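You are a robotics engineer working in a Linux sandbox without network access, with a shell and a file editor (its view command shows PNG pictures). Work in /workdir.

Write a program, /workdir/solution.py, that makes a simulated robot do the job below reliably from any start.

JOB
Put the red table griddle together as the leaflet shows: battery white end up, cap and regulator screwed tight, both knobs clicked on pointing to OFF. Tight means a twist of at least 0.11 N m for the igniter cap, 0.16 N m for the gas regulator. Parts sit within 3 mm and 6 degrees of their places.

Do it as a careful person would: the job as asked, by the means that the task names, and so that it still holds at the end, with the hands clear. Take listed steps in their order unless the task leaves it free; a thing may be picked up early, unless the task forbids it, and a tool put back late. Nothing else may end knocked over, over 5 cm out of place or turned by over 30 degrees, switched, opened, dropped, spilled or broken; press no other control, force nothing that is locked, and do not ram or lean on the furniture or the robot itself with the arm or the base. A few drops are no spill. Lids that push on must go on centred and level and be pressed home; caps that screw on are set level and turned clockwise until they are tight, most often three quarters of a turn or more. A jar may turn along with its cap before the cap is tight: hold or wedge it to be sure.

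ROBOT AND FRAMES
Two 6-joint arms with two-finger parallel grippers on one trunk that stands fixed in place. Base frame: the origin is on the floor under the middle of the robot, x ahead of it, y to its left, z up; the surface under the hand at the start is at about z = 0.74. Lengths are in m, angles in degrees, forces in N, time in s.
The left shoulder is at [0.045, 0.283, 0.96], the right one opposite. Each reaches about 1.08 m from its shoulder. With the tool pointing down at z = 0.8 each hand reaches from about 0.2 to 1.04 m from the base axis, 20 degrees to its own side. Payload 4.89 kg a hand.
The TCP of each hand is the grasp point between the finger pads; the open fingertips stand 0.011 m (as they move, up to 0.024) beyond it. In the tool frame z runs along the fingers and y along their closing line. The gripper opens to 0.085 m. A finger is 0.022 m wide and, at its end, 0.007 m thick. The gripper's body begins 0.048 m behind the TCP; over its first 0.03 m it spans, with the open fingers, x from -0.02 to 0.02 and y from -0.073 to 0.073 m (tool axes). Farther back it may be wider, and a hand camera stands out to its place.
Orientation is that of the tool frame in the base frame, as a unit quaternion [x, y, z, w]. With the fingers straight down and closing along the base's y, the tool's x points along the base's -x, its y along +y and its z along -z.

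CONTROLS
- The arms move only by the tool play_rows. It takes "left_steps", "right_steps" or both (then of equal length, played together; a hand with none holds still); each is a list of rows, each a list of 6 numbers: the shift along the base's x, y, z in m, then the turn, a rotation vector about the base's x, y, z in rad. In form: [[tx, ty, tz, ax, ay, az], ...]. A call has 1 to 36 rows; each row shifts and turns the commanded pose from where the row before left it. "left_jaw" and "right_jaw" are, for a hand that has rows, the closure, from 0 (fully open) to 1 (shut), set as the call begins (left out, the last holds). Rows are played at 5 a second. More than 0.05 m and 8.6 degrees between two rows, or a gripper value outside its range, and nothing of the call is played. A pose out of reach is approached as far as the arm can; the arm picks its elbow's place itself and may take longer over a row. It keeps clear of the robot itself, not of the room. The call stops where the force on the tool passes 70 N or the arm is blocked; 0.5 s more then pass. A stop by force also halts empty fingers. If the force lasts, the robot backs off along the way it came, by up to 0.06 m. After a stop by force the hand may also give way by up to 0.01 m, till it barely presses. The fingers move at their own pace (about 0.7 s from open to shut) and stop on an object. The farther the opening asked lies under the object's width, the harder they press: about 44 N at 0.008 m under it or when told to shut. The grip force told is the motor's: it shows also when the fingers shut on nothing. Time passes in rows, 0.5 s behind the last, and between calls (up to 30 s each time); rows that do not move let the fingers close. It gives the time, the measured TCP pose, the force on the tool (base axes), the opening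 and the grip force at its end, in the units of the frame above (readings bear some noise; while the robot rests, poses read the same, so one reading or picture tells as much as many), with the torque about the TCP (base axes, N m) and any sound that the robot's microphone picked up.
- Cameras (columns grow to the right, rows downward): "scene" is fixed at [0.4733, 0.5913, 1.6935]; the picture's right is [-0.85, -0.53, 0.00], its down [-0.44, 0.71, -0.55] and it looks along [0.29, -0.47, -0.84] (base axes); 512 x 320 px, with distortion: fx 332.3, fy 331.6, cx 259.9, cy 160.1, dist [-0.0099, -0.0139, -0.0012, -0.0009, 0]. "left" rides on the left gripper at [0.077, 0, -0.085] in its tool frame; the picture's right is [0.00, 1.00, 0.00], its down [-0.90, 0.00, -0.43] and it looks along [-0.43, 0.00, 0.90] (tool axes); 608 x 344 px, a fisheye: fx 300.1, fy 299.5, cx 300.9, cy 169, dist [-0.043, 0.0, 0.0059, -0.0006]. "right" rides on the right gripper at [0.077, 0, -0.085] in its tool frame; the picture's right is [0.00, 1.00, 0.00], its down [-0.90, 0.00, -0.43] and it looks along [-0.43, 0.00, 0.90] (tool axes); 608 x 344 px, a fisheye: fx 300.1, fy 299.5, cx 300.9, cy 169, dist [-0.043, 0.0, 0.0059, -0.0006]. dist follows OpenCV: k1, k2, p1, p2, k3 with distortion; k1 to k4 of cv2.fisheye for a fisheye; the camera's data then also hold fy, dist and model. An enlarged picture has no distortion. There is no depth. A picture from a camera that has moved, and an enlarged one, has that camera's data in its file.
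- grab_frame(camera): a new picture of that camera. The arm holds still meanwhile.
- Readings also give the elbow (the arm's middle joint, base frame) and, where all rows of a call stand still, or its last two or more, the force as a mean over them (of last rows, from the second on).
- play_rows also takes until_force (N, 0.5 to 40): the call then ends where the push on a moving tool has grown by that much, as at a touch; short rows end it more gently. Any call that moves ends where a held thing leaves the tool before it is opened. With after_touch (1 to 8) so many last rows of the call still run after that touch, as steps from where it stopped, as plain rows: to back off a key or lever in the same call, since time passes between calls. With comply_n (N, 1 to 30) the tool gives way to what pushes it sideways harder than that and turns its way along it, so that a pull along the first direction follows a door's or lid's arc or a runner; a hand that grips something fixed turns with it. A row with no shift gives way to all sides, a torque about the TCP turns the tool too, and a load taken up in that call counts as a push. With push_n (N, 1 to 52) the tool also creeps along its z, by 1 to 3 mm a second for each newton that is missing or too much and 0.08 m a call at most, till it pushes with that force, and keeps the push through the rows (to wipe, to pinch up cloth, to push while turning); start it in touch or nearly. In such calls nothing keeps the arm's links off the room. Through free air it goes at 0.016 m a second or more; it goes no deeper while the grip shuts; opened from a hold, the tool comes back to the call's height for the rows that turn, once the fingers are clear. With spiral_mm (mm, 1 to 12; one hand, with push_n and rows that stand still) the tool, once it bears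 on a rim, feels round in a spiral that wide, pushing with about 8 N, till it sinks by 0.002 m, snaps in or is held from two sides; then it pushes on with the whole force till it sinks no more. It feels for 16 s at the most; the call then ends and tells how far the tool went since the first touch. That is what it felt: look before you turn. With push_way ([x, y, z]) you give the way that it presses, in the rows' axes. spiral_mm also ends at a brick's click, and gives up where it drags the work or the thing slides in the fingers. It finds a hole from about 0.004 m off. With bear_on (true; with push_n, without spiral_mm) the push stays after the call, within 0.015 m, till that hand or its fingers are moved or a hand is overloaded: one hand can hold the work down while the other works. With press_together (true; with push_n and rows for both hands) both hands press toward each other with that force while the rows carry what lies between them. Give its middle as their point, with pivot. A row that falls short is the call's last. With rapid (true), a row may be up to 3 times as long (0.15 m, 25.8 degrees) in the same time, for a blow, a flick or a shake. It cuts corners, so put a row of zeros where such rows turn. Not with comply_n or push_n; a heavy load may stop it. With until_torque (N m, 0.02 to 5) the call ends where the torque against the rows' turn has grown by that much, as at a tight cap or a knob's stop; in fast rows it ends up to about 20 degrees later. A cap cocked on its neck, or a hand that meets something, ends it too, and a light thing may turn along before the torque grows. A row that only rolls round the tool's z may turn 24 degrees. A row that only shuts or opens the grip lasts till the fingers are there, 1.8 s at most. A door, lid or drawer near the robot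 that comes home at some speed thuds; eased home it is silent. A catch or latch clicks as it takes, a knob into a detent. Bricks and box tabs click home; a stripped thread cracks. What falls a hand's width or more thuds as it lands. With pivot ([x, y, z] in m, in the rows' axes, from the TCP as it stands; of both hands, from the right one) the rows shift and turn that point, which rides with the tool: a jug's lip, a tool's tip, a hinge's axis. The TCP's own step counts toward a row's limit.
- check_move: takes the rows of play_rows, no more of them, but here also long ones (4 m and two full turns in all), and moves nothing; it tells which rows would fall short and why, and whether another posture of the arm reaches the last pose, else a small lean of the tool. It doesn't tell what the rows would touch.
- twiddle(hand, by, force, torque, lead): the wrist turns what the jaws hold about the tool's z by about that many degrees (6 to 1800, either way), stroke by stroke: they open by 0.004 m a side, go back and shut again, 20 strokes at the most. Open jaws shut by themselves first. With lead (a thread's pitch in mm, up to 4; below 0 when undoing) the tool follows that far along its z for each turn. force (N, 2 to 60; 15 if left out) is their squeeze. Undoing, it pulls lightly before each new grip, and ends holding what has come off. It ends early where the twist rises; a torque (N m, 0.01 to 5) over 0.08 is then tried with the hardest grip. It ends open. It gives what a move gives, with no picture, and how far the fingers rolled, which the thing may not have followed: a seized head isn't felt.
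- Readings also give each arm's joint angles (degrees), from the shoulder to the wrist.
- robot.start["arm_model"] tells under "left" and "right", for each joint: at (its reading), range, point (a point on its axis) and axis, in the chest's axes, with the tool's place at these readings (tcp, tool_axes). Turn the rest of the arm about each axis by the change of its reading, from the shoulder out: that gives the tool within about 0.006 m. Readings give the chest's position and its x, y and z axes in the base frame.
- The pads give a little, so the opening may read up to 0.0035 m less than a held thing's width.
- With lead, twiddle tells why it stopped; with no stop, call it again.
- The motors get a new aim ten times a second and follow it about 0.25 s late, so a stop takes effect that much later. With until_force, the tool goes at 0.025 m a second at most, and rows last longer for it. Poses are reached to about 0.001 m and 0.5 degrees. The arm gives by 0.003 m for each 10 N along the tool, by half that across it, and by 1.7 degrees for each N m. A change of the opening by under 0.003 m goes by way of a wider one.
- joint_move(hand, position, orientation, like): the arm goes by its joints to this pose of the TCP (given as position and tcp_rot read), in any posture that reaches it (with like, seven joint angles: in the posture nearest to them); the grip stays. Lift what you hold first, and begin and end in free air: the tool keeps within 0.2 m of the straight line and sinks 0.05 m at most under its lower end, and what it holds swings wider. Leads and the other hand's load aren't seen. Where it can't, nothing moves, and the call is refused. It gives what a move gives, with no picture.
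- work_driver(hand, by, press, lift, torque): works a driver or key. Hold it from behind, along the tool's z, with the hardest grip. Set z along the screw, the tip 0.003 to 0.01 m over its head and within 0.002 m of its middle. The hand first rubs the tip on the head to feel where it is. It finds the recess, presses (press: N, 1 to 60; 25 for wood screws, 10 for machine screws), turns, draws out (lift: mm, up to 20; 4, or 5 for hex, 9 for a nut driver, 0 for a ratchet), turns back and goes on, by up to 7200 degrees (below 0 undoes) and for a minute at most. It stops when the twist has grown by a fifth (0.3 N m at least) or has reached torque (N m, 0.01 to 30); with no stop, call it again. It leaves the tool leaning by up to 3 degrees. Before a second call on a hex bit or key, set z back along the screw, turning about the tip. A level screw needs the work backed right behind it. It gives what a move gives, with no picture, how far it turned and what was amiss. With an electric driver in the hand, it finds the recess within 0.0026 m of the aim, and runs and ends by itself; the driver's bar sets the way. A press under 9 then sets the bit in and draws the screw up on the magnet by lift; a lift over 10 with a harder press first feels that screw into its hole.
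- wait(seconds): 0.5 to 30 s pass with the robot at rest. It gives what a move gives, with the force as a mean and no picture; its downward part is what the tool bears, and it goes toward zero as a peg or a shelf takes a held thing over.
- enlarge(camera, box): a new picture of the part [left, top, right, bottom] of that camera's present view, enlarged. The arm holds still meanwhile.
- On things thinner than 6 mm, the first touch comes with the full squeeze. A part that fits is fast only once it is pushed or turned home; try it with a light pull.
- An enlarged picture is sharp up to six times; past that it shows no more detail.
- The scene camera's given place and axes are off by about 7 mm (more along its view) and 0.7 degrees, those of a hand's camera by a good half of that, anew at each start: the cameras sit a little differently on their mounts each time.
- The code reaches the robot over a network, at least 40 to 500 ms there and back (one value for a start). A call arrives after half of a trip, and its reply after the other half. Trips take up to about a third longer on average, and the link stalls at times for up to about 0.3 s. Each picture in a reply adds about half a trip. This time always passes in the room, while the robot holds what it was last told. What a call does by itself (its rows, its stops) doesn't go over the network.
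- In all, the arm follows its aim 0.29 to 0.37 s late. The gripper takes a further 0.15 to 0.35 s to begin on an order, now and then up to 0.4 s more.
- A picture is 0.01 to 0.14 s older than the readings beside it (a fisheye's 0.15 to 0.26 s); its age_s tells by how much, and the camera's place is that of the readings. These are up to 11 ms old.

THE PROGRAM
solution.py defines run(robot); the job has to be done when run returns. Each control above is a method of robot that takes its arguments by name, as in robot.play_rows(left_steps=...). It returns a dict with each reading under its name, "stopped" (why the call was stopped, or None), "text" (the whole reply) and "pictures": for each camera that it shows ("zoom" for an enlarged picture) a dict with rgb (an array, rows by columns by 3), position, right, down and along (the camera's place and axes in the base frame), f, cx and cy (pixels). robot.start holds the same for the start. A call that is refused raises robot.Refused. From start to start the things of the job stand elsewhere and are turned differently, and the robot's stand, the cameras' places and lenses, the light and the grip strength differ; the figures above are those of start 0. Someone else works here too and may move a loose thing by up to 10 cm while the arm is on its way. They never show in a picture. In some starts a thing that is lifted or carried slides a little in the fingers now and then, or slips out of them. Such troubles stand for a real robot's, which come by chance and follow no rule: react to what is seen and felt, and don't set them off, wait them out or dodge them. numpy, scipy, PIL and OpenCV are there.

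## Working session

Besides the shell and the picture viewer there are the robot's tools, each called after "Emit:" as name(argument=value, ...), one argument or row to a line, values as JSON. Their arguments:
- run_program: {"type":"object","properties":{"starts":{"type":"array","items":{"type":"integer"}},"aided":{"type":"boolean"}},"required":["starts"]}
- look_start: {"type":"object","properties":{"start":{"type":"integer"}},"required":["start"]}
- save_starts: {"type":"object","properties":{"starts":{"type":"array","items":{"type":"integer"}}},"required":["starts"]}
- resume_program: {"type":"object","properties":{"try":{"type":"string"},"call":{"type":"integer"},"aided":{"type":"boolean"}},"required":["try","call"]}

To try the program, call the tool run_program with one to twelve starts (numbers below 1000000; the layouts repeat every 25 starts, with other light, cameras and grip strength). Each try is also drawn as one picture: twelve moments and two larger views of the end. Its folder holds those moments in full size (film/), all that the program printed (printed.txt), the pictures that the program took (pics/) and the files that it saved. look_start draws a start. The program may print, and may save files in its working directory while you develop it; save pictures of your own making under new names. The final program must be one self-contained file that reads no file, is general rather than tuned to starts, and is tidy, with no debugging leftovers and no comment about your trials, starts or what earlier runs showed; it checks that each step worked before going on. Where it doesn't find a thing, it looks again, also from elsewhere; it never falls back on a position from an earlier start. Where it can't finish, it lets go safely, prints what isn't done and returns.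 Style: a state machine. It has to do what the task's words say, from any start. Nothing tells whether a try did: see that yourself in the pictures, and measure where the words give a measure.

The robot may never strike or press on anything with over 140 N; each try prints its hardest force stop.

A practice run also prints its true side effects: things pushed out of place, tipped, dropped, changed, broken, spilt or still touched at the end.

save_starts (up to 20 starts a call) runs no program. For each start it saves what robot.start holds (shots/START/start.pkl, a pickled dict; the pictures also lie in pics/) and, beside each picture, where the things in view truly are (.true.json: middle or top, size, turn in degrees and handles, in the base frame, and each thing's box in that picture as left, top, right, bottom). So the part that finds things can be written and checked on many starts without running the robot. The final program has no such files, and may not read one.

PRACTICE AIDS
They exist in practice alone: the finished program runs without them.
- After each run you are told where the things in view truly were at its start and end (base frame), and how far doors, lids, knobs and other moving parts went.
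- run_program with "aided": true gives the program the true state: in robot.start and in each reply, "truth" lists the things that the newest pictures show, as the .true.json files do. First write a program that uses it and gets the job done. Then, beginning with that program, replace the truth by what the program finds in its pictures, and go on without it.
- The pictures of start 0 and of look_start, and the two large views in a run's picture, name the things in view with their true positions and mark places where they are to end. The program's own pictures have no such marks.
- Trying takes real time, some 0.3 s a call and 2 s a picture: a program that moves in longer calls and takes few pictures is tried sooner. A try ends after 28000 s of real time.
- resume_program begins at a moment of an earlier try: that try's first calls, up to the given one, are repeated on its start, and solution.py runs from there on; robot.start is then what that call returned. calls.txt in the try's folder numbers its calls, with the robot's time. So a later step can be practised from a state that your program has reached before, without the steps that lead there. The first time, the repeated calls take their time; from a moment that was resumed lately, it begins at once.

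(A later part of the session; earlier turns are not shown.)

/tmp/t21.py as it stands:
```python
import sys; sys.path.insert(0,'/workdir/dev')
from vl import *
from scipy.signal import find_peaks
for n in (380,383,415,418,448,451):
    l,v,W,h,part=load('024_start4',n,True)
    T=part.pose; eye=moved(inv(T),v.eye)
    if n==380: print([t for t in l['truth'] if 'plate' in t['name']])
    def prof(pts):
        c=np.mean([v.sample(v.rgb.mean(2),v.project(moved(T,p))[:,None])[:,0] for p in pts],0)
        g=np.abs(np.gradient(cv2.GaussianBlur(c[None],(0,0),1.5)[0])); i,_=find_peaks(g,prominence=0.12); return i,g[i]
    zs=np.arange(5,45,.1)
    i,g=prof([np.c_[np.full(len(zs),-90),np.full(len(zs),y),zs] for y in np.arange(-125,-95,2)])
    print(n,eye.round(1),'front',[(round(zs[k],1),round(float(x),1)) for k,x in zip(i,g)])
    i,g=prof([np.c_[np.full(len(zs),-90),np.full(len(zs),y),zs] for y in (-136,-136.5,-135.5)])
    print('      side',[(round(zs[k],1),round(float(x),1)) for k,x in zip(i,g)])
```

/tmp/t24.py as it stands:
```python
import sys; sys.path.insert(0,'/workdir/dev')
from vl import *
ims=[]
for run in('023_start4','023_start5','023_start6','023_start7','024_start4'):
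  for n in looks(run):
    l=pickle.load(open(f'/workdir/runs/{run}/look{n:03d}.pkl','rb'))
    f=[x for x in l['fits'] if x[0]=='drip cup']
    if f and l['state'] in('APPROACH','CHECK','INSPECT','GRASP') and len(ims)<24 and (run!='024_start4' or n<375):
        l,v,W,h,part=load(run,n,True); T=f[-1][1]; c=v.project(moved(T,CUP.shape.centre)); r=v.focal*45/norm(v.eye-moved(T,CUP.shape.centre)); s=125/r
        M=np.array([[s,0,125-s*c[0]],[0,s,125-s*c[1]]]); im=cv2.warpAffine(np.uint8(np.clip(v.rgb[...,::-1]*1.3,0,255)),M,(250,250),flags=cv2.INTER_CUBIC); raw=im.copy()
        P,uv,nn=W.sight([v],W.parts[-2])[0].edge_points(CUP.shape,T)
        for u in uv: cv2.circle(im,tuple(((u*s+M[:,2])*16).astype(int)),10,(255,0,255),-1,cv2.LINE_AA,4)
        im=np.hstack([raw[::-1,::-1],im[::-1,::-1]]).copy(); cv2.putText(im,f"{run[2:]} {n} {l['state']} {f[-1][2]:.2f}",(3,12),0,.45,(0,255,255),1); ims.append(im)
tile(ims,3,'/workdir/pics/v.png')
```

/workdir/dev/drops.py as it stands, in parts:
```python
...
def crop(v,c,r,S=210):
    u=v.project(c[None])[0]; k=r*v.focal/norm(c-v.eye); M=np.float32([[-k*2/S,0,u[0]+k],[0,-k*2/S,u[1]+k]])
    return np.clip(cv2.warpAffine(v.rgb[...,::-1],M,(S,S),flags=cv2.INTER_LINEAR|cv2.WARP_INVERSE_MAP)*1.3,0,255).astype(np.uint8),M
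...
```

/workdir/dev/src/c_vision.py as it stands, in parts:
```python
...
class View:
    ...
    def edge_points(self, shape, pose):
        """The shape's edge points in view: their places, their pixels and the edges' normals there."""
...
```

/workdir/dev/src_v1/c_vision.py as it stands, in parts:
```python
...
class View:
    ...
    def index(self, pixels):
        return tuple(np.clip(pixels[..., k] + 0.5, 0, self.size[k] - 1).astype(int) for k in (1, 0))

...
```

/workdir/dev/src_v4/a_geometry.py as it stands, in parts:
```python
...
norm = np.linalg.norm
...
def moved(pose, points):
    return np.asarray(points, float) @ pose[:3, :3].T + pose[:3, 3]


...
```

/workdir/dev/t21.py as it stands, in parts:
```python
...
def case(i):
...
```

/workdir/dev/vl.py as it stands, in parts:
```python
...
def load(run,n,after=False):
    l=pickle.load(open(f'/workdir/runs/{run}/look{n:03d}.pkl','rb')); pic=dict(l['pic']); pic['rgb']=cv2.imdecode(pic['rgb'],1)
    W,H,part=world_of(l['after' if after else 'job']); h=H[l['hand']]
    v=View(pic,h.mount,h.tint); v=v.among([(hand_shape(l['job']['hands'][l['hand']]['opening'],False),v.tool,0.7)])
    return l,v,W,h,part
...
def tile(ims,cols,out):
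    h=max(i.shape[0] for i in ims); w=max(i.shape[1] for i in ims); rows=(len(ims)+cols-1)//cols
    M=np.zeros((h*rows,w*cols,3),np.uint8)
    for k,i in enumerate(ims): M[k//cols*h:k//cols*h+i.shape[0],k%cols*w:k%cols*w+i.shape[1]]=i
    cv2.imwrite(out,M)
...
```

```bash
cd /workdir/dev; cat src/c_vision.py
```

```text
# ---------------------------------------------------------------- pictures

TABLE_TOP = 740.2
RANDOM = np.random.default_rng(0)
SURE, LIKELY, FAINT = 0.85, 0.62, 0.5       # merits of a find
# How far a pose may be off along and about x, y and z. A search leaves alone what is under 1.
RESTING = np.array([3, 3, 0.4, 0.1, 0.1, 6])
RIDING = np.array([2, 2, 0.9, 2, 2, 0.9])
SLOTTED = np.array([1, 1.5, 0.5, 0.3, 2, 0.9])
PINCHED = np.array([2, 0.2, 2, 0.9, 4, 0.9])
TUMBLED = np.array([3, 3, 3, 6, 6, 6])
# Red over green and blue over green, as logarithms against the table's, for each colour but DARK.
HUES = np.float32([[0, 0], [0.12, 0.17], [0.9, 0.07], [0.62, -0.6], [0.36, -0.8], [0.3, -0.15], [-0.35, 0.58]])
# How well the colour seen (column) speaks for the colour due (row).
ALIKE = np.array([
    [1.0, 0.0, 0.0, 0.0, 0.0, 0.0, 0.0, 0.0],
    [0.0, 1.0, 0.0, 0.0, 0.0, 0.2, 0.0, 0.5],
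    [0.0, 0.0, 1.0, 0.0, 0.0, 0.0, 0.0, 0.5],
    [0.0, 0.0, 0.4, 1.0, 0.3, 0.7, 0.0, 0.0],
    [0.0, 0.0, 0.0, 0.6, 1.0, 0.5, 0.0, 0.0],
    [0.0, 0.0, 0.0, 0.0, 0.0, 1.0, 0.0, 0.0],
    [0.0, 0.0, 0.0, 0.0, 0.0, 0.0, 1.0, 0.0],
    [0.0, 0.3, 0.0, 0.0, 0.0, 0.0, 0.0, 1.0],
    [0.3, 1.0, 0.3, 0.0, 0.0, 0.6, 0.0, 0.9]])
# Points spread evenly through the unit cube.
SCATTER = np.arange(1, 5001)[:, None] * 1.2207440846 ** -np.arange(1, 4) % 1


@lru_cache(maxsize=8192)
def sketch(shape, x, y, z, scale):
    """Points on a shape, round it, on its edges and a little along these, as seen from one side; with their colours."""
    eye, band = shape.centre + unit(np.array([x, y, z])) * np.exp(scale / 2.5), 4 + shape.radius / 12
    count, home = 240 if shape.radius > 100 else 80, np.eye(4)
    low, high = shape.points.min(0) - band, shape.points.max(0) + band
    rays = unit(low + (high - low) * SCATTER[:14 * count] - eye)
    depth, colour = shape.cast(home, eye, rays)
    depth = np.where(np.isfinite(depth), depth, shape.cast(home, eye, rays, -band)[0] + band)
    weight, edges = np.bincount(colour)[colour] ** -0.6 * np.isfinite(depth), shape.outline(home, eye)
    shares = (np.arange(count) + 0.5) / count
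    picks = np.concatenate([np.searchsorted(total, shares * total[-1]) for total in
                            (np.cumsum(weight * (colour != TABLE)), np.cumsum(weight * (colour == TABLE)))])
    edges = edges[(shares * len(edges)).astype(int)] if len(edges) else np.zeros(count, int)
    points = np.vstack([eye + rays[picks] * np.minimum(depth[picks, None], 999),
                        shape.points[edges], shape.points[edges] + shape.tangents[edges]])
    return np.float32(points).reshape(4, count, 3), colour[picks[:count]]


class View:
    """A picture from a hand's camera. mount is that camera's pose on the tool, tint the table's hue in it."""

    def __init__(self, picture, mount, tint=None):
        given = np.eye(4)
        u, _, vt = np.linalg.svd(np.c_[picture['right'], picture['down'], picture['along']])
        given[:3, :3], given[:3, 3] = u @ vt, np.array(picture['position']) * 1000
        self.tool = given @ inv(CAMERA)
        self.camera = self.tool @ mount
        self.eye = self.camera[:3, 3]
        self.focal, self.middle = float(picture['f']), np.float32([picture['cx'], picture['cy']])
        self.hiders = []
        self.rgb = cv2.GaussianBlur(picture['rgb'].astype(np.float32), (0, 0), 0.6)
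        self.size = np.array(self.rgb.shape[1::-1])
        self.contrast = np.sqrt(self.rgb + 4) @ np.float32([[6, 22, 11], [6, -22, 11], [6, 0, -22]])
        self.tint, self.labels = self.colours(tint)
        self.edges = self.find_edges()
        self.uncovered = self.plain = np.zeros_like(self.labels)

    def colours(self, tint):
        """The table's hue, found here if not given, and each pixel's colour."""
        logs = np.log(self.rgb + 8)
        hue, light = logs[..., ::2] - logs[..., 1:2], logs.mean(2)
        if tint is None:
            green = -hue.sum(2)
            low, high = np.percentile(green, [86, 94])
            tint = np.median(hue[(green >= low) & (green <= high)], 0)
        labels = (((hue - tint)[..., None, :] - HUES) ** 2).sum(3).argmin(2)
        table = np.r_[light[labels == TABLE], light[labels == RED] + 0.5, light.mean()]
        labels[np.median(table) - light > np.array([9, 0.55, 1, 1, 9, 9, 9])[labels]] = DARK
        return tint, np.uint8(labels)

    def find_edges(self):
        """For each of eight directions, the pixels on an edge that runs that way."""
        smooth = cv2.GaussianBlur(self.contrast, (0, 0), 1.3)
        slope = cv2.Sobel(smooth, -1, 1, 0) + 1j * cv2.Sobel(smooth, -1, 0, 1)
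        slope = np.sqrt((slope ** 2).sum(2)) * 10
        edges = cv2.Canny(np.int16(slope.real), np.int16(slope.imag), 90, 150, L2gradient=True) > 0
        return np.array([edges & (np.abs(np.cos(np.angle(slope) - way)) < 0.36) for way in np.arange(8) * np.pi / 8])

    @cached_property
    def to_edge(self):
        return np.dstack([cv2.distanceTransform(np.uint8(~edges), cv2.DIST_L2, 3) for edges in self.edges])

    def for_hunting(self, on_table):
        """The same view without the known shapes' edges and without what lies off the table."""
        view, known = copy.copy(self), np.zeros(self.edges.shape, np.uint8)
        for shape, pose, _ in self.hiders:
            _, pixels, normals = self.edge_points(shape, pose)
            along = 5 * normals[:, ::-1] * [1, -1]
            for way, mask in enumerate(known):
                near = np.abs(normals @ [np.cos(way * np.pi / 8), np.sin(way * np.pi / 8)]) < 0.6
                cv2.polylines(mask, np.int32(np.stack([pixels - along, pixels + along], 1)[near]), False, 1, 7)
        view.edges = self.edges & (known == 0)
        vars(view).pop('to_edge', None)
        view.uncovered = cv2.dilate((self.edges & known).max(0), np.ones((7, 7)))
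        view.plain = (cv2.dilate(np.uint8(self.edges.max(0)), np.ones((3, 3))) == 0) * np.where(self.labels == DARK, 0.4, 1)
        (free, odd), rays = self.backdrop, self.rays(self.lattice())
        ground = self.eye + rays * ((TABLE_TOP - self.eye[2]) / np.minimum(rays[:, 2], -0.01))[:, None]
        view.backdrop = np.where((free < np.inf) | (self.as_picture(on_table(ground)) > 0), free, 0), odd
        return view

    def among(self, hiders):
        """The same view with more known shapes in it, each as (shape, pose, margin)."""
        view = copy.copy(self)
        view.hiders = self.hiders + hiders
        vars(view).pop('backdrop', None)
        return view

    def project(self, points):
        return self.pixels(moved(inv(self.camera), points))

    def pixels(self, local):
        return self.middle + self.focal * local[..., :2] / np.maximum(local[..., 2:], 1)

    def rays(self, pixels):
        return unit(np.c_[(pixels - self.middle) / self.focal, np.ones(len(pixels))]) @ self.camera[:3, :3].T

    def cast(self, rays):
        """How far the sight is free of known shapes along each ray, and the colour that is due there."""
        free, due = np.full(len(rays), np.inf), np.full(len(rays), TABLE)
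        for shape, pose, margin in self.hiders:
            depth, colour = shape.cast(pose, self.eye, rays, -margin)
            due = np.where(depth + 2 * margin < free, colour, due)
            free = np.minimum(free, depth + 2 * margin)
        return free, due

    def lattice(self):
        return grid(*(np.arange(2, size, 4) for size in self.size))

    def as_picture(self, values):
        """A picture from one value for each pixel of the lattice."""
        coarse = np.float32(values).reshape(len(range(2, self.size[0], 4)), -1).T
        return cv2.resize(coarse, tuple(self.size), interpolation=cv2.INTER_NEAREST)

    @cached_property
    def backdrop(self):
        """Two pictures: how far the sight is free, and how little the known shapes explain the colour seen."""
        free, due = map(self.as_picture, self.cast(self.rays(self.lattice())))
        return np.pad(free[1:-1, 1:-1], 1), np.float32(1 - ALIKE[due.astype(int), self.labels])

    def sees(self, points):
        pixels, rays = self.project(points), points - self.eye
        return ((pixels > 4) & (pixels < self.size - 5)).all(1) & (self.cast(unit(rays))[0] > norm(rays, axis=1))

    @staticmethod
    def sample(image, pixels):
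        lots = np.array_split(np.clip(pixels, -10, 2000).astype(np.float32), len(pixels) // 30000 + 1)
        return np.concatenate([cv2.remap(image, lot, None, cv2.INTER_LINEAR, borderMode=cv2.BORDER_REPLICATE)
                               for lot in lots])

    def ground(self, wanted):
        """Where the rays of some of the wanted pixels meet a known shape or the table's plane."""
        rows, columns = np.nonzero(wanted[::4, ::4])
        rays = self.rays(4.0 * np.c_[columns, rows])
        depth = np.minimum(self.backdrop[0][4 * rows, 4 * columns], (TABLE_TOP - self.eye[2]) / rays[:, 2])
        points = self.eye + rays * depth[:, None]
        return points[(rays[:, 2] < -0.45) & (points[:, 2] < TABLE_TOP + 100)]

    def bare_points(self, table):
        """Places where no known shape is in the way and the table is seen, or is not seen."""
        wanted = ((self.labels == TABLE) == table) & (self.backdrop[0] == np.inf)
        return self.ground(cv2.erode(np.uint8(wanted), np.ones((9, 9))))

    def odd_points(self, shape):
        """Places that show a colour of the shape where no known shape explains it, or beside an edge."""
        odd = cv2.erode(np.uint8(self.backdrop[1] > 0.45), np.ones((5, 5))) | (self.to_edge.min(2) < 1.2)
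        return self.ground(odd & (ALIKE[shape.colours].max(0) > 0.8)[self.labels])

    def lines(self):
        """The long straight edges, each as the rays of its two ends."""
        found = cv2.HoughLinesP(np.uint8(self.edges.max(0) & (self.backdrop[0] > 0)), 1, np.pi / 360, 25,
                                minLineLength=30, maxLineGap=4)
        return self.rays(np.zeros((0, 2)) if found is None else found.reshape(-1, 2)).reshape(-1, 2, 3)

    def tally(self, shape, poses, slack):
        """For each pose, the shares that agree and that are seen: of the shape's colours, its ground and its edges."""
        poses = np.float32(inv(self.camera) @ poses)
        eyes = -(poses[:, None, :3, 3] @ poses[:, :3, :3])[:, 0] - shape.centre
        sides = np.round(np.c_[5 * unit(eyes), 2.5 * np.log(np.maximum(norm(eyes, axis=1), shape.radius + 50))])
        _, first, side = np.unique(sides @ [1, 16, 256, 4096], return_index=True, return_inverse=True)
        points, colours = (np.array(lot)[side] for lot in zip(*(sketch(shape, *key) for key in sides[first])))
        points = points @ poses[:, None, :3, :3].swapaxes(2, 3) + poses[:, None, None, :3, 3]
        pixels, depth = self.pixels(points), np.sqrt(np.einsum('...i,...i', points[:, :3], points[:, :3]))
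        at = np.clip(pixels[:, :3] + 0.5, 0, self.size - 1).astype(np.int32) @ np.int32([1, self.size[0]])
        (free, odd), labels = self.backdrop, self.labels.take(at[:, :2])
        along = pixels[:, 3] - pixels[:, 2]
        way = np.round(np.arctan2(along[..., 1], along[..., 0]) * 8 / np.pi).astype(np.int32) % 8
        miss = self.to_edge.take(8 * at[:, 2] + way) / (1.5 + slack * self.focal / depth[:, 2])
        blame = 0.5 + 0.4 * (ALIKE[shape.colours].max(0) == 1)
        alike = ALIKE[colours, labels[:, 0]] * (0.8 + 0.2 * odd.take(at[:, 0])) - 2.0 * self.uncovered.take(at[:, 0])
        agreed = np.stack([alike, 1 - blame[labels[:, 1]] * odd.take(at[:, 1]), 1 / (1 + miss ** 2)], 1)
        seen = free.take(at) > depth - 3 - slack
        return np.array([(agreed * seen).mean(2), seen.mean(2)])

    def edge_points(self, shape, pose):
        """The shape's edge points in view: their places, their pixels and the edges' normals there."""
        index = shape.outline(pose, self.eye)
        points, tangents = moved(pose, shape.points[index]), shape.tangents[index] @ pose[:3, :3].T
        pixels = self.project(points)
        keep = np.flatnonzero(self.sees(points) & (np.abs((unit(points - self.eye) * tangents).sum(1)) < 0.96))
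        keep = keep[np.unique(np.round(pixels[keep] / 3) @ [1, 1000], return_index=True)[1]]
        along = unit(self.project(points[keep] + 0.1 * tangents[keep]) - pixels[keep])
        return points[keep], pixels[keep], along[:, ::-1] * [1, -1]

    def edge_profiles(self, pixels, normals, reach):
        """The strength of an edge at each half pixel along the normals, up to reach either way."""
        line = pixels[:, None] + steps(reach + 3, 0.5)[:, None] * normals[:, None]
        beside = 1.3 * (normals[:, ::-1] * [1, -1])[:, None]
        profile = sum(self.sample(self.contrast, line + k * beside) for k in (-1, 0, 1)) / 3
        slope = cv2.filter2D(profile, -1, np.float32([[-0.06, -0.22, -0.38, 0, 0.38, 0.22, 0.06]]))
        return norm(slope, axis=2)[:, 6:-6]

    def nearest_edges(self, pixels, normals, reach):
        """The offset and the strength of the edge that best fits each point."""
        strength, offsets = self.edge_profiles(pixels, normals, reach + 0.5), steps(reach, 0.5)
        before, here, after = strength[:, :-2], strength[:, 1:-1], strength[:, 2:]
        merit = ((here >= before) & (here > after)) * np.sqrt(here) * np.exp(-(offsets / reach) ** 2)
        best = np.arange(len(pixels)), merit.argmax(1)
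        curve = np.minimum(before[best] - 2 * here[best] + after[best], -1e-6)
        between = np.clip(0.25 * (before[best] - after[best]) / curve, -0.5, 0.5)
        return offsets[best[1]] + between, here[best] * (merit[best] > 0)


def fit(shape, pose, views, spread, frame, reaches=(6, 4, 3, 2, 2)):
    """Draws a pose onto the edges in the views; gives it with the share of edge points that then lie on an edge.

    spread tells how far the pose may be off, as a motion in frame.
    """
    prior, spread, support = pose, np.array(spread, float), 0.0
    nudges = [frame @ motion(0.01 * axis) @ inv(frame) for axis in np.eye(6)]
    for reach in reaches:
        rows = [np.zeros((0, 8))]
        for view in views:
            points, pixels, normals = view.edge_points(shape, pose)
            if len(points):
                nudged = view.project(np.array([moved(nudge, points) for nudge in nudges]))
                rows.append(np.c_[((nudged - pixels) * normals).sum(2).T / 0.01,
                                  np.transpose(view.nearest_edges(pixels, normals, reach))])
        rows = np.vstack(rows)
        if len(rows) < 8:
            return pose, 0.0
        rates, misses, weights = rows[:, :6], rows[:, 6], np.clip(rows[:, 7] / 8 - 0.2, 0, 1)
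        off = inv(frame) @ pose @ inv(prior) @ frame
        step = np.zeros(6)
        for scale in reach * np.array([1, 0.6, 0.4, 0.3, 0.3]):
            trust = weights / (1 + ((misses - rates @ step) / scale) ** 2) ** 2 / (4 * reach)
            step = np.linalg.solve(rates.T @ (rates * trust[:, None]) + np.diag(spread ** -2),
                                   rates.T @ (trust * misses) - np.r_[off[:3, 3], rotvec(off)] / spread ** 2)
        pose = frame @ motion(step) @ inv(frame) @ pose
        support = float(np.mean((np.abs(misses - rates @ step) < 1.5) & (weights > 0.1)))
    return pose, support


def jiggled(shape, poses, size, spread, axes):
    """The poses, each moved at random by about size, in the directions about the axes that spread leaves free."""
    arms = np.sqrt(((shape.corners - shape.centre) ** 2 @ (1 - np.eye(3))).max(0))
    moves = RANDOM.normal(0, size, (len(poses), 2, 3)) * (RANDOM.random((len(poses), 2, 3)) < 0.6)
    moves[:, 1] = (poses[:, :3, :3] @ (1.3 * moves[:, 1] / arms)[..., None])[..., 0]
    moves = (moves @ axes * (spread >= 1).reshape(2, 3)) @ axes.T
    middles = poses[:, :3, :3] @ shape.centre + poses[:, :3, 3] + moves[:, 0]
    poses = centred(shape, Rotation.from_rotvec(moves[:, 1]).as_matrix() @ poses[:, :3, :3], middles)
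    poses[:, 2, 3] += np.maximum(TABLE_TOP - 1.5 - shape.lowest(poses), 0)
    return poses


def centred(shape, turns, middles):
    poses = np.tile(np.eye(4), (len(turns), 1, 1))
    poses[:, :3, :3], poses[:, :3, 3] = turns, middles - turns @ shape.centre
    return poses


def distinct(shape, poses, worth, count, apart):
    """The best poses that differ from each other."""
    marks = (poses[:, :3, :3] @ np.c_[shape.centre, shape.centre[:, None] + np.diag(np.ptp(shape.hull, axis=0)) / 2]
             + poses[:, :3, 3:]).reshape(len(poses), -1)
    order, kept = np.argsort(-worth)[:3000], []
    while len(order) and len(kept) < count:
        kept.append(order[0])
        order = order[norm(marks[order] - marks[order[0]], axis=1) > 2 * apart]
    return poses[kept]


class Match:
    """Matches a shape with views. spread tells how far a pose may be off, along and about the axes."""

    def __init__(self, shape, views, spread, axes=np.eye(3)):
        self.shape, self.views, self.spread, self.axes = shape, views, spread, axes
        self.due = (0.5 if shape.radius < 60 else 0.25) * (1 + 0.4 * len(views))    # the share that has to be seen

    def tally(self, poses, slack):
        return np.concatenate([sum(view.tally(self.shape, lot, slack) for view in self.views)
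                               for lot in np.array_split(poses, len(poses) // 1000 + 1)], 1)

    def shares(self, poses, slack):
        """What agrees, of what is seen. Too little seen counts against a pose."""
        agreed, seen = self.tally(poses, slack)
        return np.maximum(agreed, 0) / np.maximum(seen, self.due)

    def merits(self, poses, slack):
        return (self.shares(poses, slack) ** [0.5, 0.25, 0.5]).prod(1)

    def judge(self, pose):
        """Fits a pose and gives its merit, from 0 to 1, with it."""
        frame = shift(*moved(pose, self.shape.centre))
        frame[:3, :3] = self.axes
        pose, support = fit(self.shape, pose, self.views, self.spread, frame)
        colours, ground, edges = self.shares(pose[None], 0)[0]
        return np.sqrt(colours * np.sqrt(ground) * min(support, 1.7 * edges)), pose

    def search(self, seeds, size, count, allowed=lambda poses: 1):
        """Lets the best count of the seed poses climb to what the views show, in steps of about size at first."""
        poses, worth = seeds, self.merits(seeds, size / 2) * allowed(seeds)
        for step, count in zip(np.geomspace(size, 0.7, 9), np.geomspace(count, 2 + count / 20, 9).round()):
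            poses = distinct(self.shape, poses, worth, count, max(step, 3))
            for _ in range(3 if self.spread is TUMBLED else 1):
                tried = jiggled(self.shape, np.repeat(poses, 40, 0), step, self.spread, self.axes)
                tried[::40] = poses
                worth = (self.merits(tried, step / 2) * allowed(tried)).reshape(-1, 40)
                poses, worth = tried[worth.argmax(1) + 40 * np.arange(len(poses))], worth.max(1)
        return [self.judge(pose) for pose in poses]

    def near(self, pose, enough, moves=(np.eye(4),)):
        """The best find close to a pose, or to where one of the likely moves takes it; it strays only for a clear gain."""
        self.due = np.clip(0.85 * self.tally(pose[None], 0)[1, 0], self.due / 5, self.due)
        poses = pose @ np.array(moves)
        strays = norm((poses - pose)[:, :3] @ np.c_[self.shape.corners, np.ones(len(self.shape.corners))].T, axis=1).max(1)
        size, here = max(3, self.shape.radius / 25), self.judge(poses[(self.merits(poses, 1) - 0.008 * strays.clip(0, 8)).argmax()])
        if here[0] >= enough:
            return here
        seeds = jiggled(self.shape, np.repeat(pose[None], 600, 0), 2 * size, self.spread, self.axes)
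        there = best_of(self.search(seeds, size, 8))
        return there if there[0] > here[0] + 0.1 else here


def best_of(finds):
    return max(finds, key=lambda find: find[0], default=(0.0, None))


def along_lines(shape, views):
    """Poses of a sheet that has its foot on a straight edge which two of the views show."""
    half, ends = shape.points[:, 1].max(), [np.zeros((0, 2, 3))]
    for (view, rays), (other, bounds) in itertools.permutations([(view, view.lines()) for view in views], 2):
        normals = np.cross(bounds[:, 0], bounds[:, 1])
        depths = normals @ (other.eye - view.eye) / (rays @ normals.T + 1e-12)
        points = view.eye + rays[:, None] * depths.swapaxes(1, 2)[..., None]
        middles = points.mean(2) - other.eye
        ends.append(points[(np.cross(bounds[:, 0], middles) * np.cross(middles, bounds[:, 1])).sum(2) > 0])
    ends = np.vstack(ends + [pair[:, ::-1] for pair in ends])
    lengths = norm(ends[:, 1] - ends[:, 0], axis=1) / half
    ends = ends[(lengths > 0.6) & (lengths < 2.2) & (np.abs(ends[..., 2] - TABLE_TOP - 63).max(1) < 67)][:1500]
    along, frames = unit(ends[:, 1] - ends[:, 0]), np.tile(np.eye(4), (len(ends), 1, 1))
    across = unit(np.cross(along, UP))
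    frames[:, :3] = np.stack([across, along, np.cross(across, along), ends[:, 0] + half * along], 2)
    poses = (frames[:, None] @ [turn(y=roll) for roll in range(0, 360, 10)]).reshape(-1, 4, 4)
    return poses[shape.lowest(poses) > TABLE_TOP - 6]


def plain_face(shape, views, poses):
    """For each pose of a sheet, how well the views show its face as light and free of edges."""
    marks = shape.centre + (SCATTER[:40] - 0.5) * np.maximum(np.ptp(shape.points, axis=0) - 14, 0)
    points, plain, seen = marks @ poses[:, :3, :3].swapaxes(1, 2) + poses[:, None, :3, 3], 0, 0
    for view in views:
        x, y = np.moveaxis(np.clip(view.project(points) + 0.5, 0, view.size - 1).astype(int), 2, 0)
        facing = np.abs((unit(points[:, :1] - view.eye) * poses[:, None, :3, 0]).sum(2))
        weight = np.minimum(facing / 0.3, 1) * (view.backdrop[0][y, x] > norm(points - view.eye, axis=2) - 6)
        plain, seen = plain + (weight * view.plain[y, x]).mean(1), seen + weight.mean(1)
    return np.minimum(plain / np.maximum(seen, 1.2) / 0.9, 1)


def aligned_by_end(view, shape, pose):
    """The pose of a sheet seen edge-on, shifted along its y to where the even light on its upper edge ends."""
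    eye, (_, half, height), offsets = moved(inv(pose), view.eye), shape.points.max(0), steps(10, 0.1)
    outward = np.sign(eye[1])
    strip = grid(steps(1, 0.5), outward * (half + offsets), [height * (eye[2] > height / 2)]).reshape(5, -1, 3)
    light = view.sample(view.rgb.mean(2), view.project(moved(pose, strip))).mean(0)
    fall = light[:-6] - light[6:]
    ends = np.flatnonzero((fall[:-1] > 10) & (fall[:-1] > fall[1:]))
    if abs(eye[0]) > 20 or not len(ends) or not view.sees(moved(pose, strip[2, :ends[0] + 6])).all():
        return pose
    return pose @ shift(y=outward * offsets[ends[0] + 4])


def pointer_turn(view, pose):
    """How far a knob's pointer is turned from where the knob's pose has it; None if it is not seen."""
    points = grid(steps(14, 0.25), steps(14, 0.25), [20.5])
    points = points[(norm(points[:, :2], axis=1) < 13.5) & view.sees(moved(pose, points))]
    if len(points) < 4000:
        return None
    warmth = view.sample(view.contrast, view.project(moved(pose, points))[:, None])[:, 0, 2]
    low, high = np.percentile(warmth, [50, 97])
    mark = points[warmth > (low + high) / 2, :2]
    sizes, axes = np.linalg.eigh(np.cov(mark.T))
    way = axes[:, 1] * np.sign(axes[:, 1] @ mark.mean(0))
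    return float(np.degrees(np.arctan2(way[1], way[0]))) if 5 * sizes[0] < sizes[1] < 25 else None


def camera_mount(picture, opening):
    """The camera's pose on the tool, from the pads' light side faces; None if they are not made out."""
    view, pads = View(picture, CAMERA), pads_shape(opening)
    tip, marks = fingertip(opening), []
    for side in (1, -1):
        marks += [(11, side * (opening / 2 + y), tip - z, sign) for z in range(12, 36, 4)
                  for y, sign in ((0.6, -1), (2.5, 1), (5.7, 1), (7.6, -1))]
        marks += [(11, side * (opening / 2 + y), tip - z, sign) for y in (2.5, 3.5, 4.5, 5.5)
                  for z, sign in ((39.2, -1), (36.5, 1))]
    marks = np.array(marks)
    offsets = grid(steps(15, 0.75), steps(15, 0.75), steps(18, 1.5)) @ view.camera[:3, :3].T
    light = view.sample(cv2.GaussianBlur(view.contrast.sum(2), (0, 0), 1.5),
                        view.project(moved(view.tool, marks[:, :3]) + offsets[:, None]))
    pose = shift(*offsets[(light @ marks[:, 3]).argmax()]) @ view.tool
    pose, support = fit(pads, pose, [view], [10, 10, 10, 1, 1, 1], shift(*moved(pose, pads.centre)), (4, 4, 3, 2, 2))
    return inv(pose) @ view.camera if support > 0.7 else None
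```

```bash
cd /workdir/dev; cat wrap.py build.py ed.py lg.py t21.py t24.py
```

```text
# ======================= development wrapper (not part of the final program)
import pickle, base64, time, sys, traceback
np.set_printoptions(suppress=True, linewidth=200)
def _v(T): return None if T is None else np.round(np.r_[T[:3,3],rotvec(T)],1)
class _Proxy:
    def __init__(s, r, n): s._r=r; s.n=n; s.start=r.start; s.Refused=r.Refused; s.truth=None; s.pic=None; s.clock=0
    def __getattr__(s, name):
        f=getattr(s._r,name)
        def call(**k):
            s.n+=1; r=f(**k); s.truth=r.get('truth') or s.truth; s.clock=r.get('clock',s.clock)
            if name in('enlarge','grab_frame'):
                s.pic=list(r['pictures'].values())[0]; return r
            h=k.get('hand') or ('left' if 'left_steps' in k else 'right')
            t=[l[:150] for l in r['text'].split('\n') if not l.startswith(('left_','right_','chest','clock','left joints','right joints'))]
            o={a:(round(b,2) if isinstance(b,float) else b) for a,b in k.items() if not a.endswith('_steps') and a!='hand'}
            if 'left_steps' in k and 'right_steps' in k: t.append(f"R p={np.round(np.array(r['right_position'])*1000,1)} F={r['right_wrist_force']} w={r['right_gripper_width']*1000:.1f}")
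            _log(f"   #{s.n} t={r['clock']:.0f} {h[0]} {name[:4]} n={len(k.get(h+'_steps',[]))} {o or ''} p={np.round(np.array(r[h+'_position'])*1000,1)} F={r[h+'_wrist_force']} w={r[h+'_gripper_width']*1000:.1f} g={r[h+'_gripper_force']} {t or ''}")
            return r
        return call
_LOG=open('log.txt','w')
def _log(*a): print(*a,file=_LOG,flush=True)
def _dplan(p,kind):
    st=lambda s: dict(vars(s),hand=s.hand.side,hold=[i for i,h in enumerate(kind.holds) if h is s.hold][0])
    try: return p and dict(purpose=p.purpose.name,pick=st(p.pick),put=st(p.put),then=_dplan(p.then,kind))
    except IndexError: return None
def _lplan(d,kind,H):
    st=lambda s: Stance(**dict(s,hand=H[s['hand']],hold=kind.holds[s['hold']]))
    return d and Plan(Purpose[d['purpose']],st(d['pick']),st(d['put']),_lplan(d['then'],kind,H))
def _dump(job):
    W=job.world; H=job.hands
    ref=lambda b: None if b is None else b.side if isinstance(b,Hand) else W.things.index(b)
    return dict(things=[dict({k:v for k,v in vars(t).items() if k not in('kind','shape','seat')},base=ref(t.base)) for t in W.things],table=W.table,clutter=W.clutter,surveyed=W.surveyed,
        hands={h:{k:v for k,v in vars(x).items() if k not in('robot','sounds','partner')} for h,x in H.items()},helper=job.helper and job.helper.side,partner=bool(job.hand.partner),hand=job.hand.side,part=ref(job.part),sled=ref(job.sled),
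        plan=job.part and _dplan(job.plan,job.part.kind),rest={k:v for k,v in vars(job).items() if k not in('robot','world','hands','hand','part','sled','plan','sounds','helper') and not callable(v)})
def _load(d,robot):
    robot.start=dict(robot.start,**_START0) if robot else None
    job=Job(robot); W=job.world; H=job.hands
    ref=lambda b: None if b is None else H[b] if isinstance(b,str) else W.things[b]
    for t,x in zip(W.things,d['things']): vars(t).update(x,base=ref(x['base']))
    W.table,W.clutter,W.surveyed=d['table'],d['clutter'].reshape(-1,3),d['surveyed']
    for h,x in d['hands'].items(): vars(H[h]).update(x)
    job.hand=H[d['hand']]; job.part=ref(d['part']); job.sled=ref(d['sled']); vars(job).update(d['rest'])
    job.helper=H.get(d.get('helper')); job.hand.partner=job.helper if d.get('partner') else None
    job.plan=d['plan'] and _lplan(d['plan'],job.part.kind,H)
    return job
def _pack(x):
    if isinstance(x,np.ndarray): return ('ND',x.tolist(),str(x.dtype))
    if isinstance(x,np.generic): return x.item()
    if isinstance(x,dict): return {k:_pack(v) for k,v in x.items()}
    if isinstance(x,list): return [_pack(v) for v in x]
    return x
def _unpack(x):
    if isinstance(x,tuple) and x and x[0]=='ND': return np.array(x[1],x[2])
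    if isinstance(x,dict): return {k:_unpack(v) for k,v in x.items()}
    if isinstance(x,list): return [_unpack(v) for v in x]
    return x
def _st(s): return f"{s.hand.side[0]} w{s.hold.width}+{s.spare} c{s.cost:.1f} lean{angle(-s.tool[:3,2],UP):.0f} hd{heading(s.tool):.0f} at{s.tool[:3,3].round()}"
def _pl(p): return 'none' if p is None else f"{p.purpose.name} [{_st(p.pick)}] -> [{_st(p.put)}]"+(' then '+_pl(p.then) if p.then else '')
_START0={}
def run(robot):
    R=_unpack(RESUME); px=_Proxy(robot,R['call'] if R else 0)
    if R: _START0.update(R['start'])
    start0=R['start'] if R else {k:robot.start[k] for k in('arm_model','chest axes','chest position')}
    job=_load(R['job'],px) if R else Job(px); states=[]; looks=[]; W=job.world; cur=['']
    confirm0,hunt0,look0=World.confirm,World.hunt,Hand.look
    def logged(f0):
      def confirm(w,t,views,*a,**k):
        t0=time.process_time(); m,T=f0(w,t,views,*a,**k)
        _log(f"      confirm {t.kind.name} m={m:.2f} d={_v(inv(t.pose)@T)} at {T[:3,3].round()} {time.process_time()-t0:.1f}s")
        if looks: looks[-1]['fits'].append((t.kind.name,T,m))
        return m,T
      return confirm
    def hunt(w,t,views,tumbled):
        t0=time.process_time(); m,T=hunt0(w,t,views,tumbled)
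        if m>.3 or tumbled: _log(f"      hunt{'T' if tumbled else ''} {t.kind.name} m={m:.2f} at {None if T is None else moved(T,t.shape.centre).round()} up {None if T is None else T[2,:3].round(2)} {time.process_time()-t0:.1f}s")
        return m,T
    def look(hand):
        v=look0(hand); pic=dict(px.pic); pic['rgb']=cv2.imencode('.png',pic['rgb'])[1]
        looks.append(dict(n=px.n,state=cur[0],pic=pic,hand=hand.side,job=_dump(job),truth=px.truth,fits=[])); _log(f"   #{px.n} look {hand.side[0]}"); return v
    World.confirm,World.confirm_held,World.hunt,Hand.look=logged(confirm0),logged(World.confirm_held),hunt,look
    def traced(st,f):
        def g():
            if st.name in STOP(job,px): print('STOP at',st.name,px.n); return State.DONE
            cur[0]=st.name; states.append(dict(call=px.n,state=st.name,job=_dump(job),start=start0))
            _log(f"{st.name} #{px.n} {job.part and job.part.kind.name} {'slide '+job.sled.kind.name if job.sled else ''}")
            k=len(looks); plan=job.plan; t0=time.process_time()
            try: return f()
            except (Trouble,px.Refused) as e: _log('!!! TROUBLE',e); print('#',px.n,end=' '); raise
            except Exception: _log('!!! CRASH',traceback.format_exc()); raise
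            finally:
                if job.plan is not plan and st.name=='APPROACH': _log('      plan',_pl(job.plan),f'{time.process_time()-t0:.1f}s')
                for l in looks[k:]: l['after']=_dump(job); pickle.dump(l,open(f"look{l['n']:03d}.pkl",'wb')); l['pic']=None
                pickle.dump(_pack(states),open('states.pkl','wb'))
        return g
    if 'DROP' in STOP(job,px):
        # practice only: let a part fall on the way now and then, to exercise the recovery
        rng=np.random.default_rng(int(abs(px.start['left_position'][0])*1e4)+px.n); carry0=job.carry; dropped=[]
        def carry():
            h=job.hand; p=job.part
            if p.attempts>1 or p in dropped or job.plan.purpose is not Purpose.SEAT or rng.random()>DROP_P(p.kind): return carry0()
            dropped.append(p)
            got=[]; h.play=lambda rows,*a,**k: got.extend(rows); job.travel(raised(job.goal_tool(),p.kind.entry+15)); del h.play
            top=next((i for i,r in enumerate(got) if r==STILL),1); k=int(min(len(got)-1,top+rng.choice([-1,0,1,2,3,4,5,6,8,10]))); k=max(k,1)
            h.play(got[:k]); at=h.pose[:3,3].copy(); h.play(got[k:k+3],p.kind.width+3.5 if hasattr(p.kind,'width') else job.plan.pick.hold.width+3.5)
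            h.play([STILL],job.plan.pick.hold.width+20); h.play([STILL]*2,0); _log('DROPPED',p.kind.name,at.round()); print('DROPPED',p.kind.name,px.n)
            job.feel_hold(); return State.AIM
        job.carry=carry
    only=[x for x in STOP(job,px) if isinstance(x,tuple) and x[0]=='ONLY']
    if only:
        for i,p in enumerate(W.parts): p.done=i not in only[0][1:]
    if 'SKEW' in STOP(job,px):
        # practice only: aim the plate a little wrong, to exercise the feeling round
        aim0=job.aim; rng2=np.random.default_rng(int(abs(px.start['right_position'][0])*1e4))
        def aim():
            if job.helper and job.tries==0 and rng2.random()<.5:
                e=rng2.normal(0,1,3)*[1.2,1.2,.4]; _log('SKEW',e.round(2)); job.part.local=job.part.local@motion([e[0],e[1],0,0,0,e[2]])
            r=aim0()
            if job.part.kind.sheet and job.tries==0 and job.part.attempts==1 and job.plan.purpose is Purpose.SEAT and rng2.random()<.75:
                e=[rng2.normal(0,.8),rng2.choice([-1,1])*rng2.uniform(1,3.5),0]; _log('SKEW',np.round(e,2)); job.part.local=job.part.local@shift(*e)
            return r
        job.aim=aim
    for st in State:
        if st is not State.DONE: setattr(job,st.name.lower(),traced(st,getattr(job,st.name.lower())))
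    job.run(State[R['state']] if R else State.CALIBRATE)
    print('clock',px.clock,'calls',px.n,'cpu',round(time.process_time()))
def DROP_P(kind): return .3
"""build.py final | build.py dev [stop-expression] [run-folder call [state]]"""
import glob,sys,pickle
s=''.join(open(f).read() for f in sorted(glob.glob('/workdir/dev/src/[a-h]_*.py')))
if sys.argv[1]=='dev':
    stop=sys.argv[2] if len(sys.argv)>2 and sys.argv[2] else '()'; R=None
    if len(sys.argv)>4:
        L=[x for x in pickle.load(open(f'/workdir/runs/{sys.argv[3]}/states.pkl','rb')) if x['call']==int(sys.argv[4]) and (len(sys.argv)<6 or x['state']==sys.argv[5])]
        R=L[0]; print('resume',R['state'],R['call'])
    s+=open('/workdir/dev/wrap.py').read()+f'\nRESUME={R!r}\ndef STOP(job,px): return {stop}\n'
open('/workdir/solution.py','w').write(s); compile(s,'solution.py','exec'); print(len(s.split('\n')),'lines')
def sub(f,*pairs):
    f='/workdir/dev/src/'+{'a':'a_geometry','b':'b_shapes','c':'c_vision','d':'d_hand','e':'e_things','f':'f_plans','g':'g_job'}[f]+'.py' if len(f)==1 else f
    s=open(f).read()
    for a,b in pairs:
        if isinstance(a,tuple):
            assert s.count(a[0])==1,(f,a,s.count(a[0])); i=s.index(a[0]); j=s.index(a[1],i) if a[1] else len(s); s=s[:i]+b+s[j:]
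        else:
            assert s.count(a)==1,(f,a,s.count(a)); s=s.replace(a,b)
    open(f,'w').write(s)
"""lg.py run [from [to]] : compact log"""
import sys,re
run=sys.argv[1]; a=int(sys.argv[2]) if len(sys.argv)>2 else 0; b=int(sys.argv[3]) if len(sys.argv)>3 else 99999; n=0
for l in open(f'/workdir/runs/{run}/log.txt'):
    m=re.search(r'#(\d+)',l)
    if m: n=int(m[1])
    if not a<=n<=b: continue
    l=re.sub(r' +',' ',l.rstrip())
    l=re.sub(r"\{'(left|right)_jaw': ([\d.]+)\}",lambda m:f'jaw{85*(1-float(m[2])):.0f}',l)
    for x,y in(("'",""),(' play',''),('until_force: ','uf'),('[ ','['),(' ]',']'),(', ',' '),('-0. ','0 '),(' 0. ',' 0 '),('; the commanded pose is now the measured one',''),('stopped in row','row'),(' (right hand)',''),(' (left hand)',''),('push_way: [0 0 -1]',''),('the push on the tool grew by','push+')): l=l.replace(x,y)
    l=re.sub(r'F=\[(\S+) (\S+) (\S+)\]',lambda m:'F=[%.0f %.0f %.0f]'%tuple(map(float,m.groups())) if max(abs(float(x)) for x in m.groups())>1.8 else '',l)
    l=re.sub(r' g=0\.\d','',l); l=re.sub(r' t=\d+','',l); l=re.sub(r' +',' ',l)
    print(l[:260])
"""guard cases: world, views, true pose -> /tmp/guards.pkl"""
from drops import *
import os
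C=pickle.load(open('drops.pkl','rb'))
def case(i):
    if isinstance(i,tuple):
        run,ns,k,truth=i; L=[load(run,n) for n in ns]; l,_,W,h,_=load(run,ns[-1],True); p=W.parts[k]; views=[x[1] for x in L]; p.put(None); return W,p,views,np.array(truth,float)
    c=C[i]; R=c['run']; L=[load(R,n,True) for n in looks(R)[:5]]; W0=L[-1][2]; W0.note_clutter([x[1] for x in L])
    L=[load(R,n) for n in c['looks'][-3:]]; l,_,W,h,p=load(R,c['looks'][-1],True); W.clutter=W0.clutter
    for j in range(i):
        if C[j]['run']==R:
            for f in (f'/tmp/good{j}.pkl',):
                if os.path.exists(f):
                    for k,T in pickle.load(open(f,'rb')).items(): W.things[k].put(T)
    views=[x[1] for x in L]
    [W.place(t,W.confirm(t,views)[1]) for t in (W.body,W.block,W.parts[-1]) if t.pose is not None and t.base is None and W.shows(views,t,t.pose)]
    p.put(None); W.surveyed=True
    return W,p,views,c['truth'][:3]
G=[i for i,c in enumerate(C) if 'guard' in c['name']]+[('027_start54',[176,178,180],8,[800,-64,811]),('027_start61',[192,194,196],8,[916,386,772])]
if __name__=='__main__':
  ims=[]
  for n,i in enumerate(G):
    if n%2!=int(sys.argv[1]): continue
    W,p,views,truth=case(i); shape,vs=W.outlook(p,views); vs=[v.for_hunting(W.on_table) for v in vs]; M=Match(shape,vs,TUMBLED)
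    seeds=centred(shape,Rotation.random(20000,random_state=1).as_matrix(),truth+RANDOM.normal(0,1,(20000,3)))
    m,T=best_of((m*(norm(moved(T,shape.centre)-truth)<7),T) for m,T in M.search(seeds,5,30,lambda P:norm(P[:,:3]@np.r_[shape.centre,1]-truth,axis=1)<5))
    pickle.dump(T,open(f'/tmp/true_guard{n}.pkl','wb'))
    print(n,i if not isinstance(i,tuple) else i[0],f'{m:.2f}',M.shares(T[None],0)[0].round(2),M.tally(T[None],0)[1,0].round(1),'possible',W.possible(p,T),W.vacant(p,T[None]),round(W.gap(shape,T,p),1),T[2,:3].round(2),flush=True)
from t21 import *
from t11 import _pl
from vl import _R
for n,i in enumerate(G):
    if n%2!=int(sys.argv[1]) or len(sys.argv)>2 and str(n) not in sys.argv[2:]: continue
    W,p,views,truth=case(i); m,T=pickle.load(open(f'/tmp/guard{n}.pkl','rb'))
    if norm(moved(T,p.shape.centre)-truth)>8: continue
    job=Job(_R); job.world=W; job.part=p; W.place(p,T); t0=time.time()
    plan=job.planner(p).any_way()
    print(n,i,moved(T,p.shape.centre).round(),T[2,:3].round(2),_pl(plan),plan is None and job.make_room() and (job.sled.kind.name,job.way.round()),f'{time.time()-t0:.0f}s',flush=True)
```

```bash
cd /workdir/dev; cat drops.py | head -40; cat t10.py; ls /tmp/*.pkl | wc -l; ls /tmp/guard* /tmp/good* | tr '\n' ' '; cat vl.py
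```

```text
from vl import *
import re,ast
def cases(pat='017'):
    out=[]
    for f in sorted(glob.glob(f'/workdir/runs/{pat}*/log.txt')):
        run=f.split('/')[3]; cur=None
        for l in open(f):
            if l.startswith('DROPPED'): cur=dict(run=run,name=l[8:l.index('[')].strip(),at=np.array(l[l.index('[')+1:l.index(']')].split(),float),looks=[],truth=None); out.append(cur)
            elif re.match('[A-Z]+ #',l): cur=None
            elif cur and ' look ' in l: cur['looks'].append(int(l.split()[0][1:]))
            elif cur and l.startswith('TRUTH'):
                t=ast.literal_eval(l[6:])
                if t: cur['truth']=np.r_[np.array(t[0][1])*1000,t[0][2]]
    return out
def crop(v,c,r,S=210):
    u=v.project(c[None])[0]; k=r*v.focal/norm(c-v.eye); M=np.float32([[-k*2/S,0,u[0]+k],[0,-k*2/S,u[1]+k]])
    return np.clip(cv2.warpAffine(v.rgb[...,::-1],M,(S,S),flags=cv2.INTER_LINEAR|cv2.WARP_INVERSE_MAP)*1.3,0,255).astype(np.uint8),M
if __name__=='__main__':
    C=cases(); pickle.dump(C,open('drops.pkl','wb')); ims=[]
    order=['burner','battery','cap','regulator','knob','guard','cup','plate']
    for i,c in sorted(enumerate(C),key=lambda x:[k for k,o in enumerate(order) if o in x[1]['name']][0]):
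        l,v,W,h,p=load(c['run'],c['looks'][-2])
        ctr=c['truth'][:3] if c['truth'] is not None else c['at']*[1,1,0]+[0,0,750]
        im,_=crop(v,ctr,max(55,p.shape.radius*1.25),168); cv2.putText(im,f"{i} {c['run'][-2:]} {'?' if c['truth'] is None else int(ctr[2]-740)}",(3,12),0,.45,(0,255,255)); ims.append(im)
    print(len(C)); tile(ims,9,'/workdir/pics/v.png')
from drops import *
ims=[]
for i in map(int,sys.argv[1:]):
    c,found=pickle.load(open(f'/tmp/found{i}.pkl','rb')); m,T=c['found']
    for n in c['looks'][-3:]:
        l,v,W,h,p=load(c['run'],n); s=300/v.size[0]
        im=cv2.resize(np.clip(v.rgb[...,::-1]*1.3,0,255).astype(np.uint8),None,fx=s,fy=s,interpolation=cv2.INTER_AREA)
        for u in v.edge_points(p.shape,T)[1][::3]: cv2.circle(im,tuple((u*s*16).astype(int)),10,(255,0,255),-1,cv2.LINE_AA,4)
        cv2.circle(im,tuple((v.project(c['truth'][None,:3])[0]*s).astype(int)),4,(0,255,255),1)
        im=im[::-1,::-1].copy(); cv2.putText(im,f"{i} {m:.2f}",(3,12),0,.45,(0,255,255)); ims.append(im)
tile(ims,6,'/workdir/pics/v.png')
182
/tmp/good0.pkl /tmp/good1.pkl /tmp/good10.pkl /tmp/good12.pkl /tmp/good13.pkl /tmp/good14.pkl /tmp/good15.pkl /tmp/good16.pkl /tmp/good17.pkl /tmp/good18.pkl /tmp/good19.pkl /tmp/good2.pkl /tmp/good20.pkl /tmp/good21.pkl /tmp/good22.pkl /tmp/good23.pkl /tmp/good24.pkl /tmp/good25.pkl /tmp/good26.pkl /tmp/good27.pkl /tmp/good29.pkl /tmp/good30.pkl /tmp/good31.pkl /tmp/good32.pkl /tmp/good34.pkl /tmp/good35.pkl /tmp/good36.pkl /tmp/good38.pkl /tmp/good39.pkl /tmp/good4.pkl /tmp/good40.pkl /tmp/good41.pkl /tmp/good42.pkl /tmp/good43.pkl /tmp/good45.pkl /tmp/good46.pkl /tmp/good47.pkl /tmp/good48.pkl /tmp/good49.pkl /tmp/good5.pkl /tmp/good50.pkl /tmp/good51.pkl /tmp/good52.pkl /tmp/good54.pkl /tmp/good55.pkl /tmp/good56.pkl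 /tmp/good57.pkl /tmp/good58.pkl /tmp/good6.pkl /tmp/good60.pkl /tmp/good61.pkl /tmp/good62.pkl /tmp/good63.pkl /tmp/good65.pkl /tmp/good66.pkl /tmp/good7.pkl /tmp/good8.pkl /tmp/good9.pkl /tmp/guard0.pkl /tmp/guard1.pkl /tmp/guard10.pkl /tmp/guard11.pkl /tmp/guard12.pkl /tmp/guard13.pkl /tmp/guard14.pkl /tmp/guard15.pkl /tmp/guard16.pkl /tmp/guard17.pkl /tmp/guard18.pkl /tmp/guard19.pkl /tmp/guard2.pkl /tmp/guard20.pkl /tmp/guard3.pkl /tmp/guard4.pkl /tmp/guard5.pkl /tmp/guard6.pkl /tmp/guard7.pkl /tmp/guard8.pkl /tmp/guard9.pkl """vl.py run n [n ...] [-raw] [-s scale] : montage of looks with the model after the state drawn"""
from lib import *
import sys
class _R: start=pickle.load(open('/workdir/shots/0/start.pkl','rb'))
def world_of(d):
    W=World(); H={h:Hand(_R,h,[]) for h in('left','right')}
    for h,x in d['hands'].items(): vars(H[h]).update(x)
    ref=lambda b: None if b is None else H[b] if isinstance(b,str) else W.things[b]
    for t,x in zip(W.things,d['things']): vars(t).update(x,base=ref(x['base']))
    W.table=d['table']; W.clutter=d.get('clutter',W.clutter); W.surveyed=d.get('surveyed',False); return W,H,ref(d['part'])
def load(run,n,after=False):
    l=pickle.load(open(f'/workdir/runs/{run}/look{n:03d}.pkl','rb')); pic=dict(l['pic']); pic['rgb']=cv2.imdecode(pic['rgb'],1)
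    W,H,part=world_of(l['after' if after else 'job']); h=H[l['hand']]
    v=View(pic,h.mount,h.tint); v=v.among([(hand_shape(l['job']['hands'][l['hand']]['opening'],False),v.tool,0.7)])
    return l,v,W,h,part
def looks(run): return sorted(int(f[-7:-4]) for f in glob.glob(f'/workdir/runs/{run}/look*.pkl'))
def tile(ims,cols,out):
    h=max(i.shape[0] for i in ims); w=max(i.shape[1] for i in ims); rows=(len(ims)+cols-1)//cols
    M=np.zeros((h*rows,w*cols,3),np.uint8)
    for k,i in enumerate(ims): M[k//cols*h:k//cols*h+i.shape[0],k%cols*w:k%cols*w+i.shape[1]]=i
    cv2.imwrite(out,M)
if __name__=='__main__':
    a=sys.argv[1:]; raw='-raw' in a; a=[x for x in a if x!='-raw']; S=None
    if '-s' in a: i=a.index('-s'); S=float(a[i+1]); del a[i:i+2]
    ims=[]; run=None; items=[]
    for x in a:
        if '_' in x: run=x
        else: items.append((run,int(x)))
    for run,n in items:
        l,v,W,h,part=load(run,n,True)
        its=[] if raw else [(t.shape,t.pose if t.base is not h else v.tool@t.local) for t in W.known()]
        cols=1 if len(items)==1 else 2 if len(items) in(2,4) else 3 if len(items)<10 else 4
        s=S or min(1500/cols,900)/v.size[0]; im=None
        base=draw(v,[],s,1.3)[::-1,::-1].copy()
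        for sh,T in its:
            vv=v.among([(a_,b_,0.5) for a_,b_ in its if b_ is not T])
            P,uv,nn=vv.edge_points(sh,T)
            if not len(P): continue
            o,g=vv.nearest_edges(uv,nn,2)
            for u,oo,gg in list(zip(uv,o,g))[::2]: cv2.circle(base,tuple((((u+.5)*s-.5)*16).astype(int)),12,(255,0,255) if gg<2.4 else (0,255,0) if abs(oo)<1 else (255,255,0),-1,cv2.LINE_AA,4)
        im=base[::-1,::-1].copy(); cv2.putText(im,f"{run} {n} {l['state']}",(5,15),0,.5,(0,255,255),1); ims.append(im)
    tile(ims,cols,'/workdir/pics/v.png')
```

```bash
cd /workdir/dev; cat > t25.py <<'E'
"""pictures of the guard cases with the found pose; saves light worlds to /tmp/gw{n}.pkl"""
from t21 import *
ims=[]
for n,i in enumerate(G):
    if n%2!=int(sys.argv[1]): continue
    W,p,views,truth=case(i); m,T=pickle.load(open(f'/tmp/guard{n}.pkl','rb'))
    ok=norm(moved(T,p.shape.centre)-truth)<8
    ref=lambda b: None if b is None or isinstance(b,Hand) else W.things.index(b)
    pickle.dump(dict(things=[(ref(t.base),t.local,t.home) for t in W.things],table=W.table,clutter=W.clutter,k=W.things.index(p),T=T,ok=ok,truth=truth),open(f'/tmp/gw{n}.pkl','wb'))
    v=views[len(views)//2]; im,M=crop(v,truth,130,250); Mi=cv2.invertAffineTransform(M)
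    for u in v.edge_points(p.shape,T)[1][::3]: cv2.circle(im,tuple(((Mi@np.r_[u,1])*16).astype(int)),10,(255,0,255),-1,cv2.LINE_AA,4)
    cv2.putText(im,f"{n} {ok} {T[2,:3].round(2)}",(3,12),0,.4,(0,255,255)); cv2.imwrite(f'/tmp/gim{n}.png',im)
E
export OMP_NUM_THREADS=1; (python t25.py 0 & python t25.py 1; wait) 2>&1 | tail; python -c "
from vl import *
tile([cv2.imread(f'/tmp/gim{n}.png') for n in range(21)],6,'/workdir/pics/v.png')"
```

```text
(no output)
```

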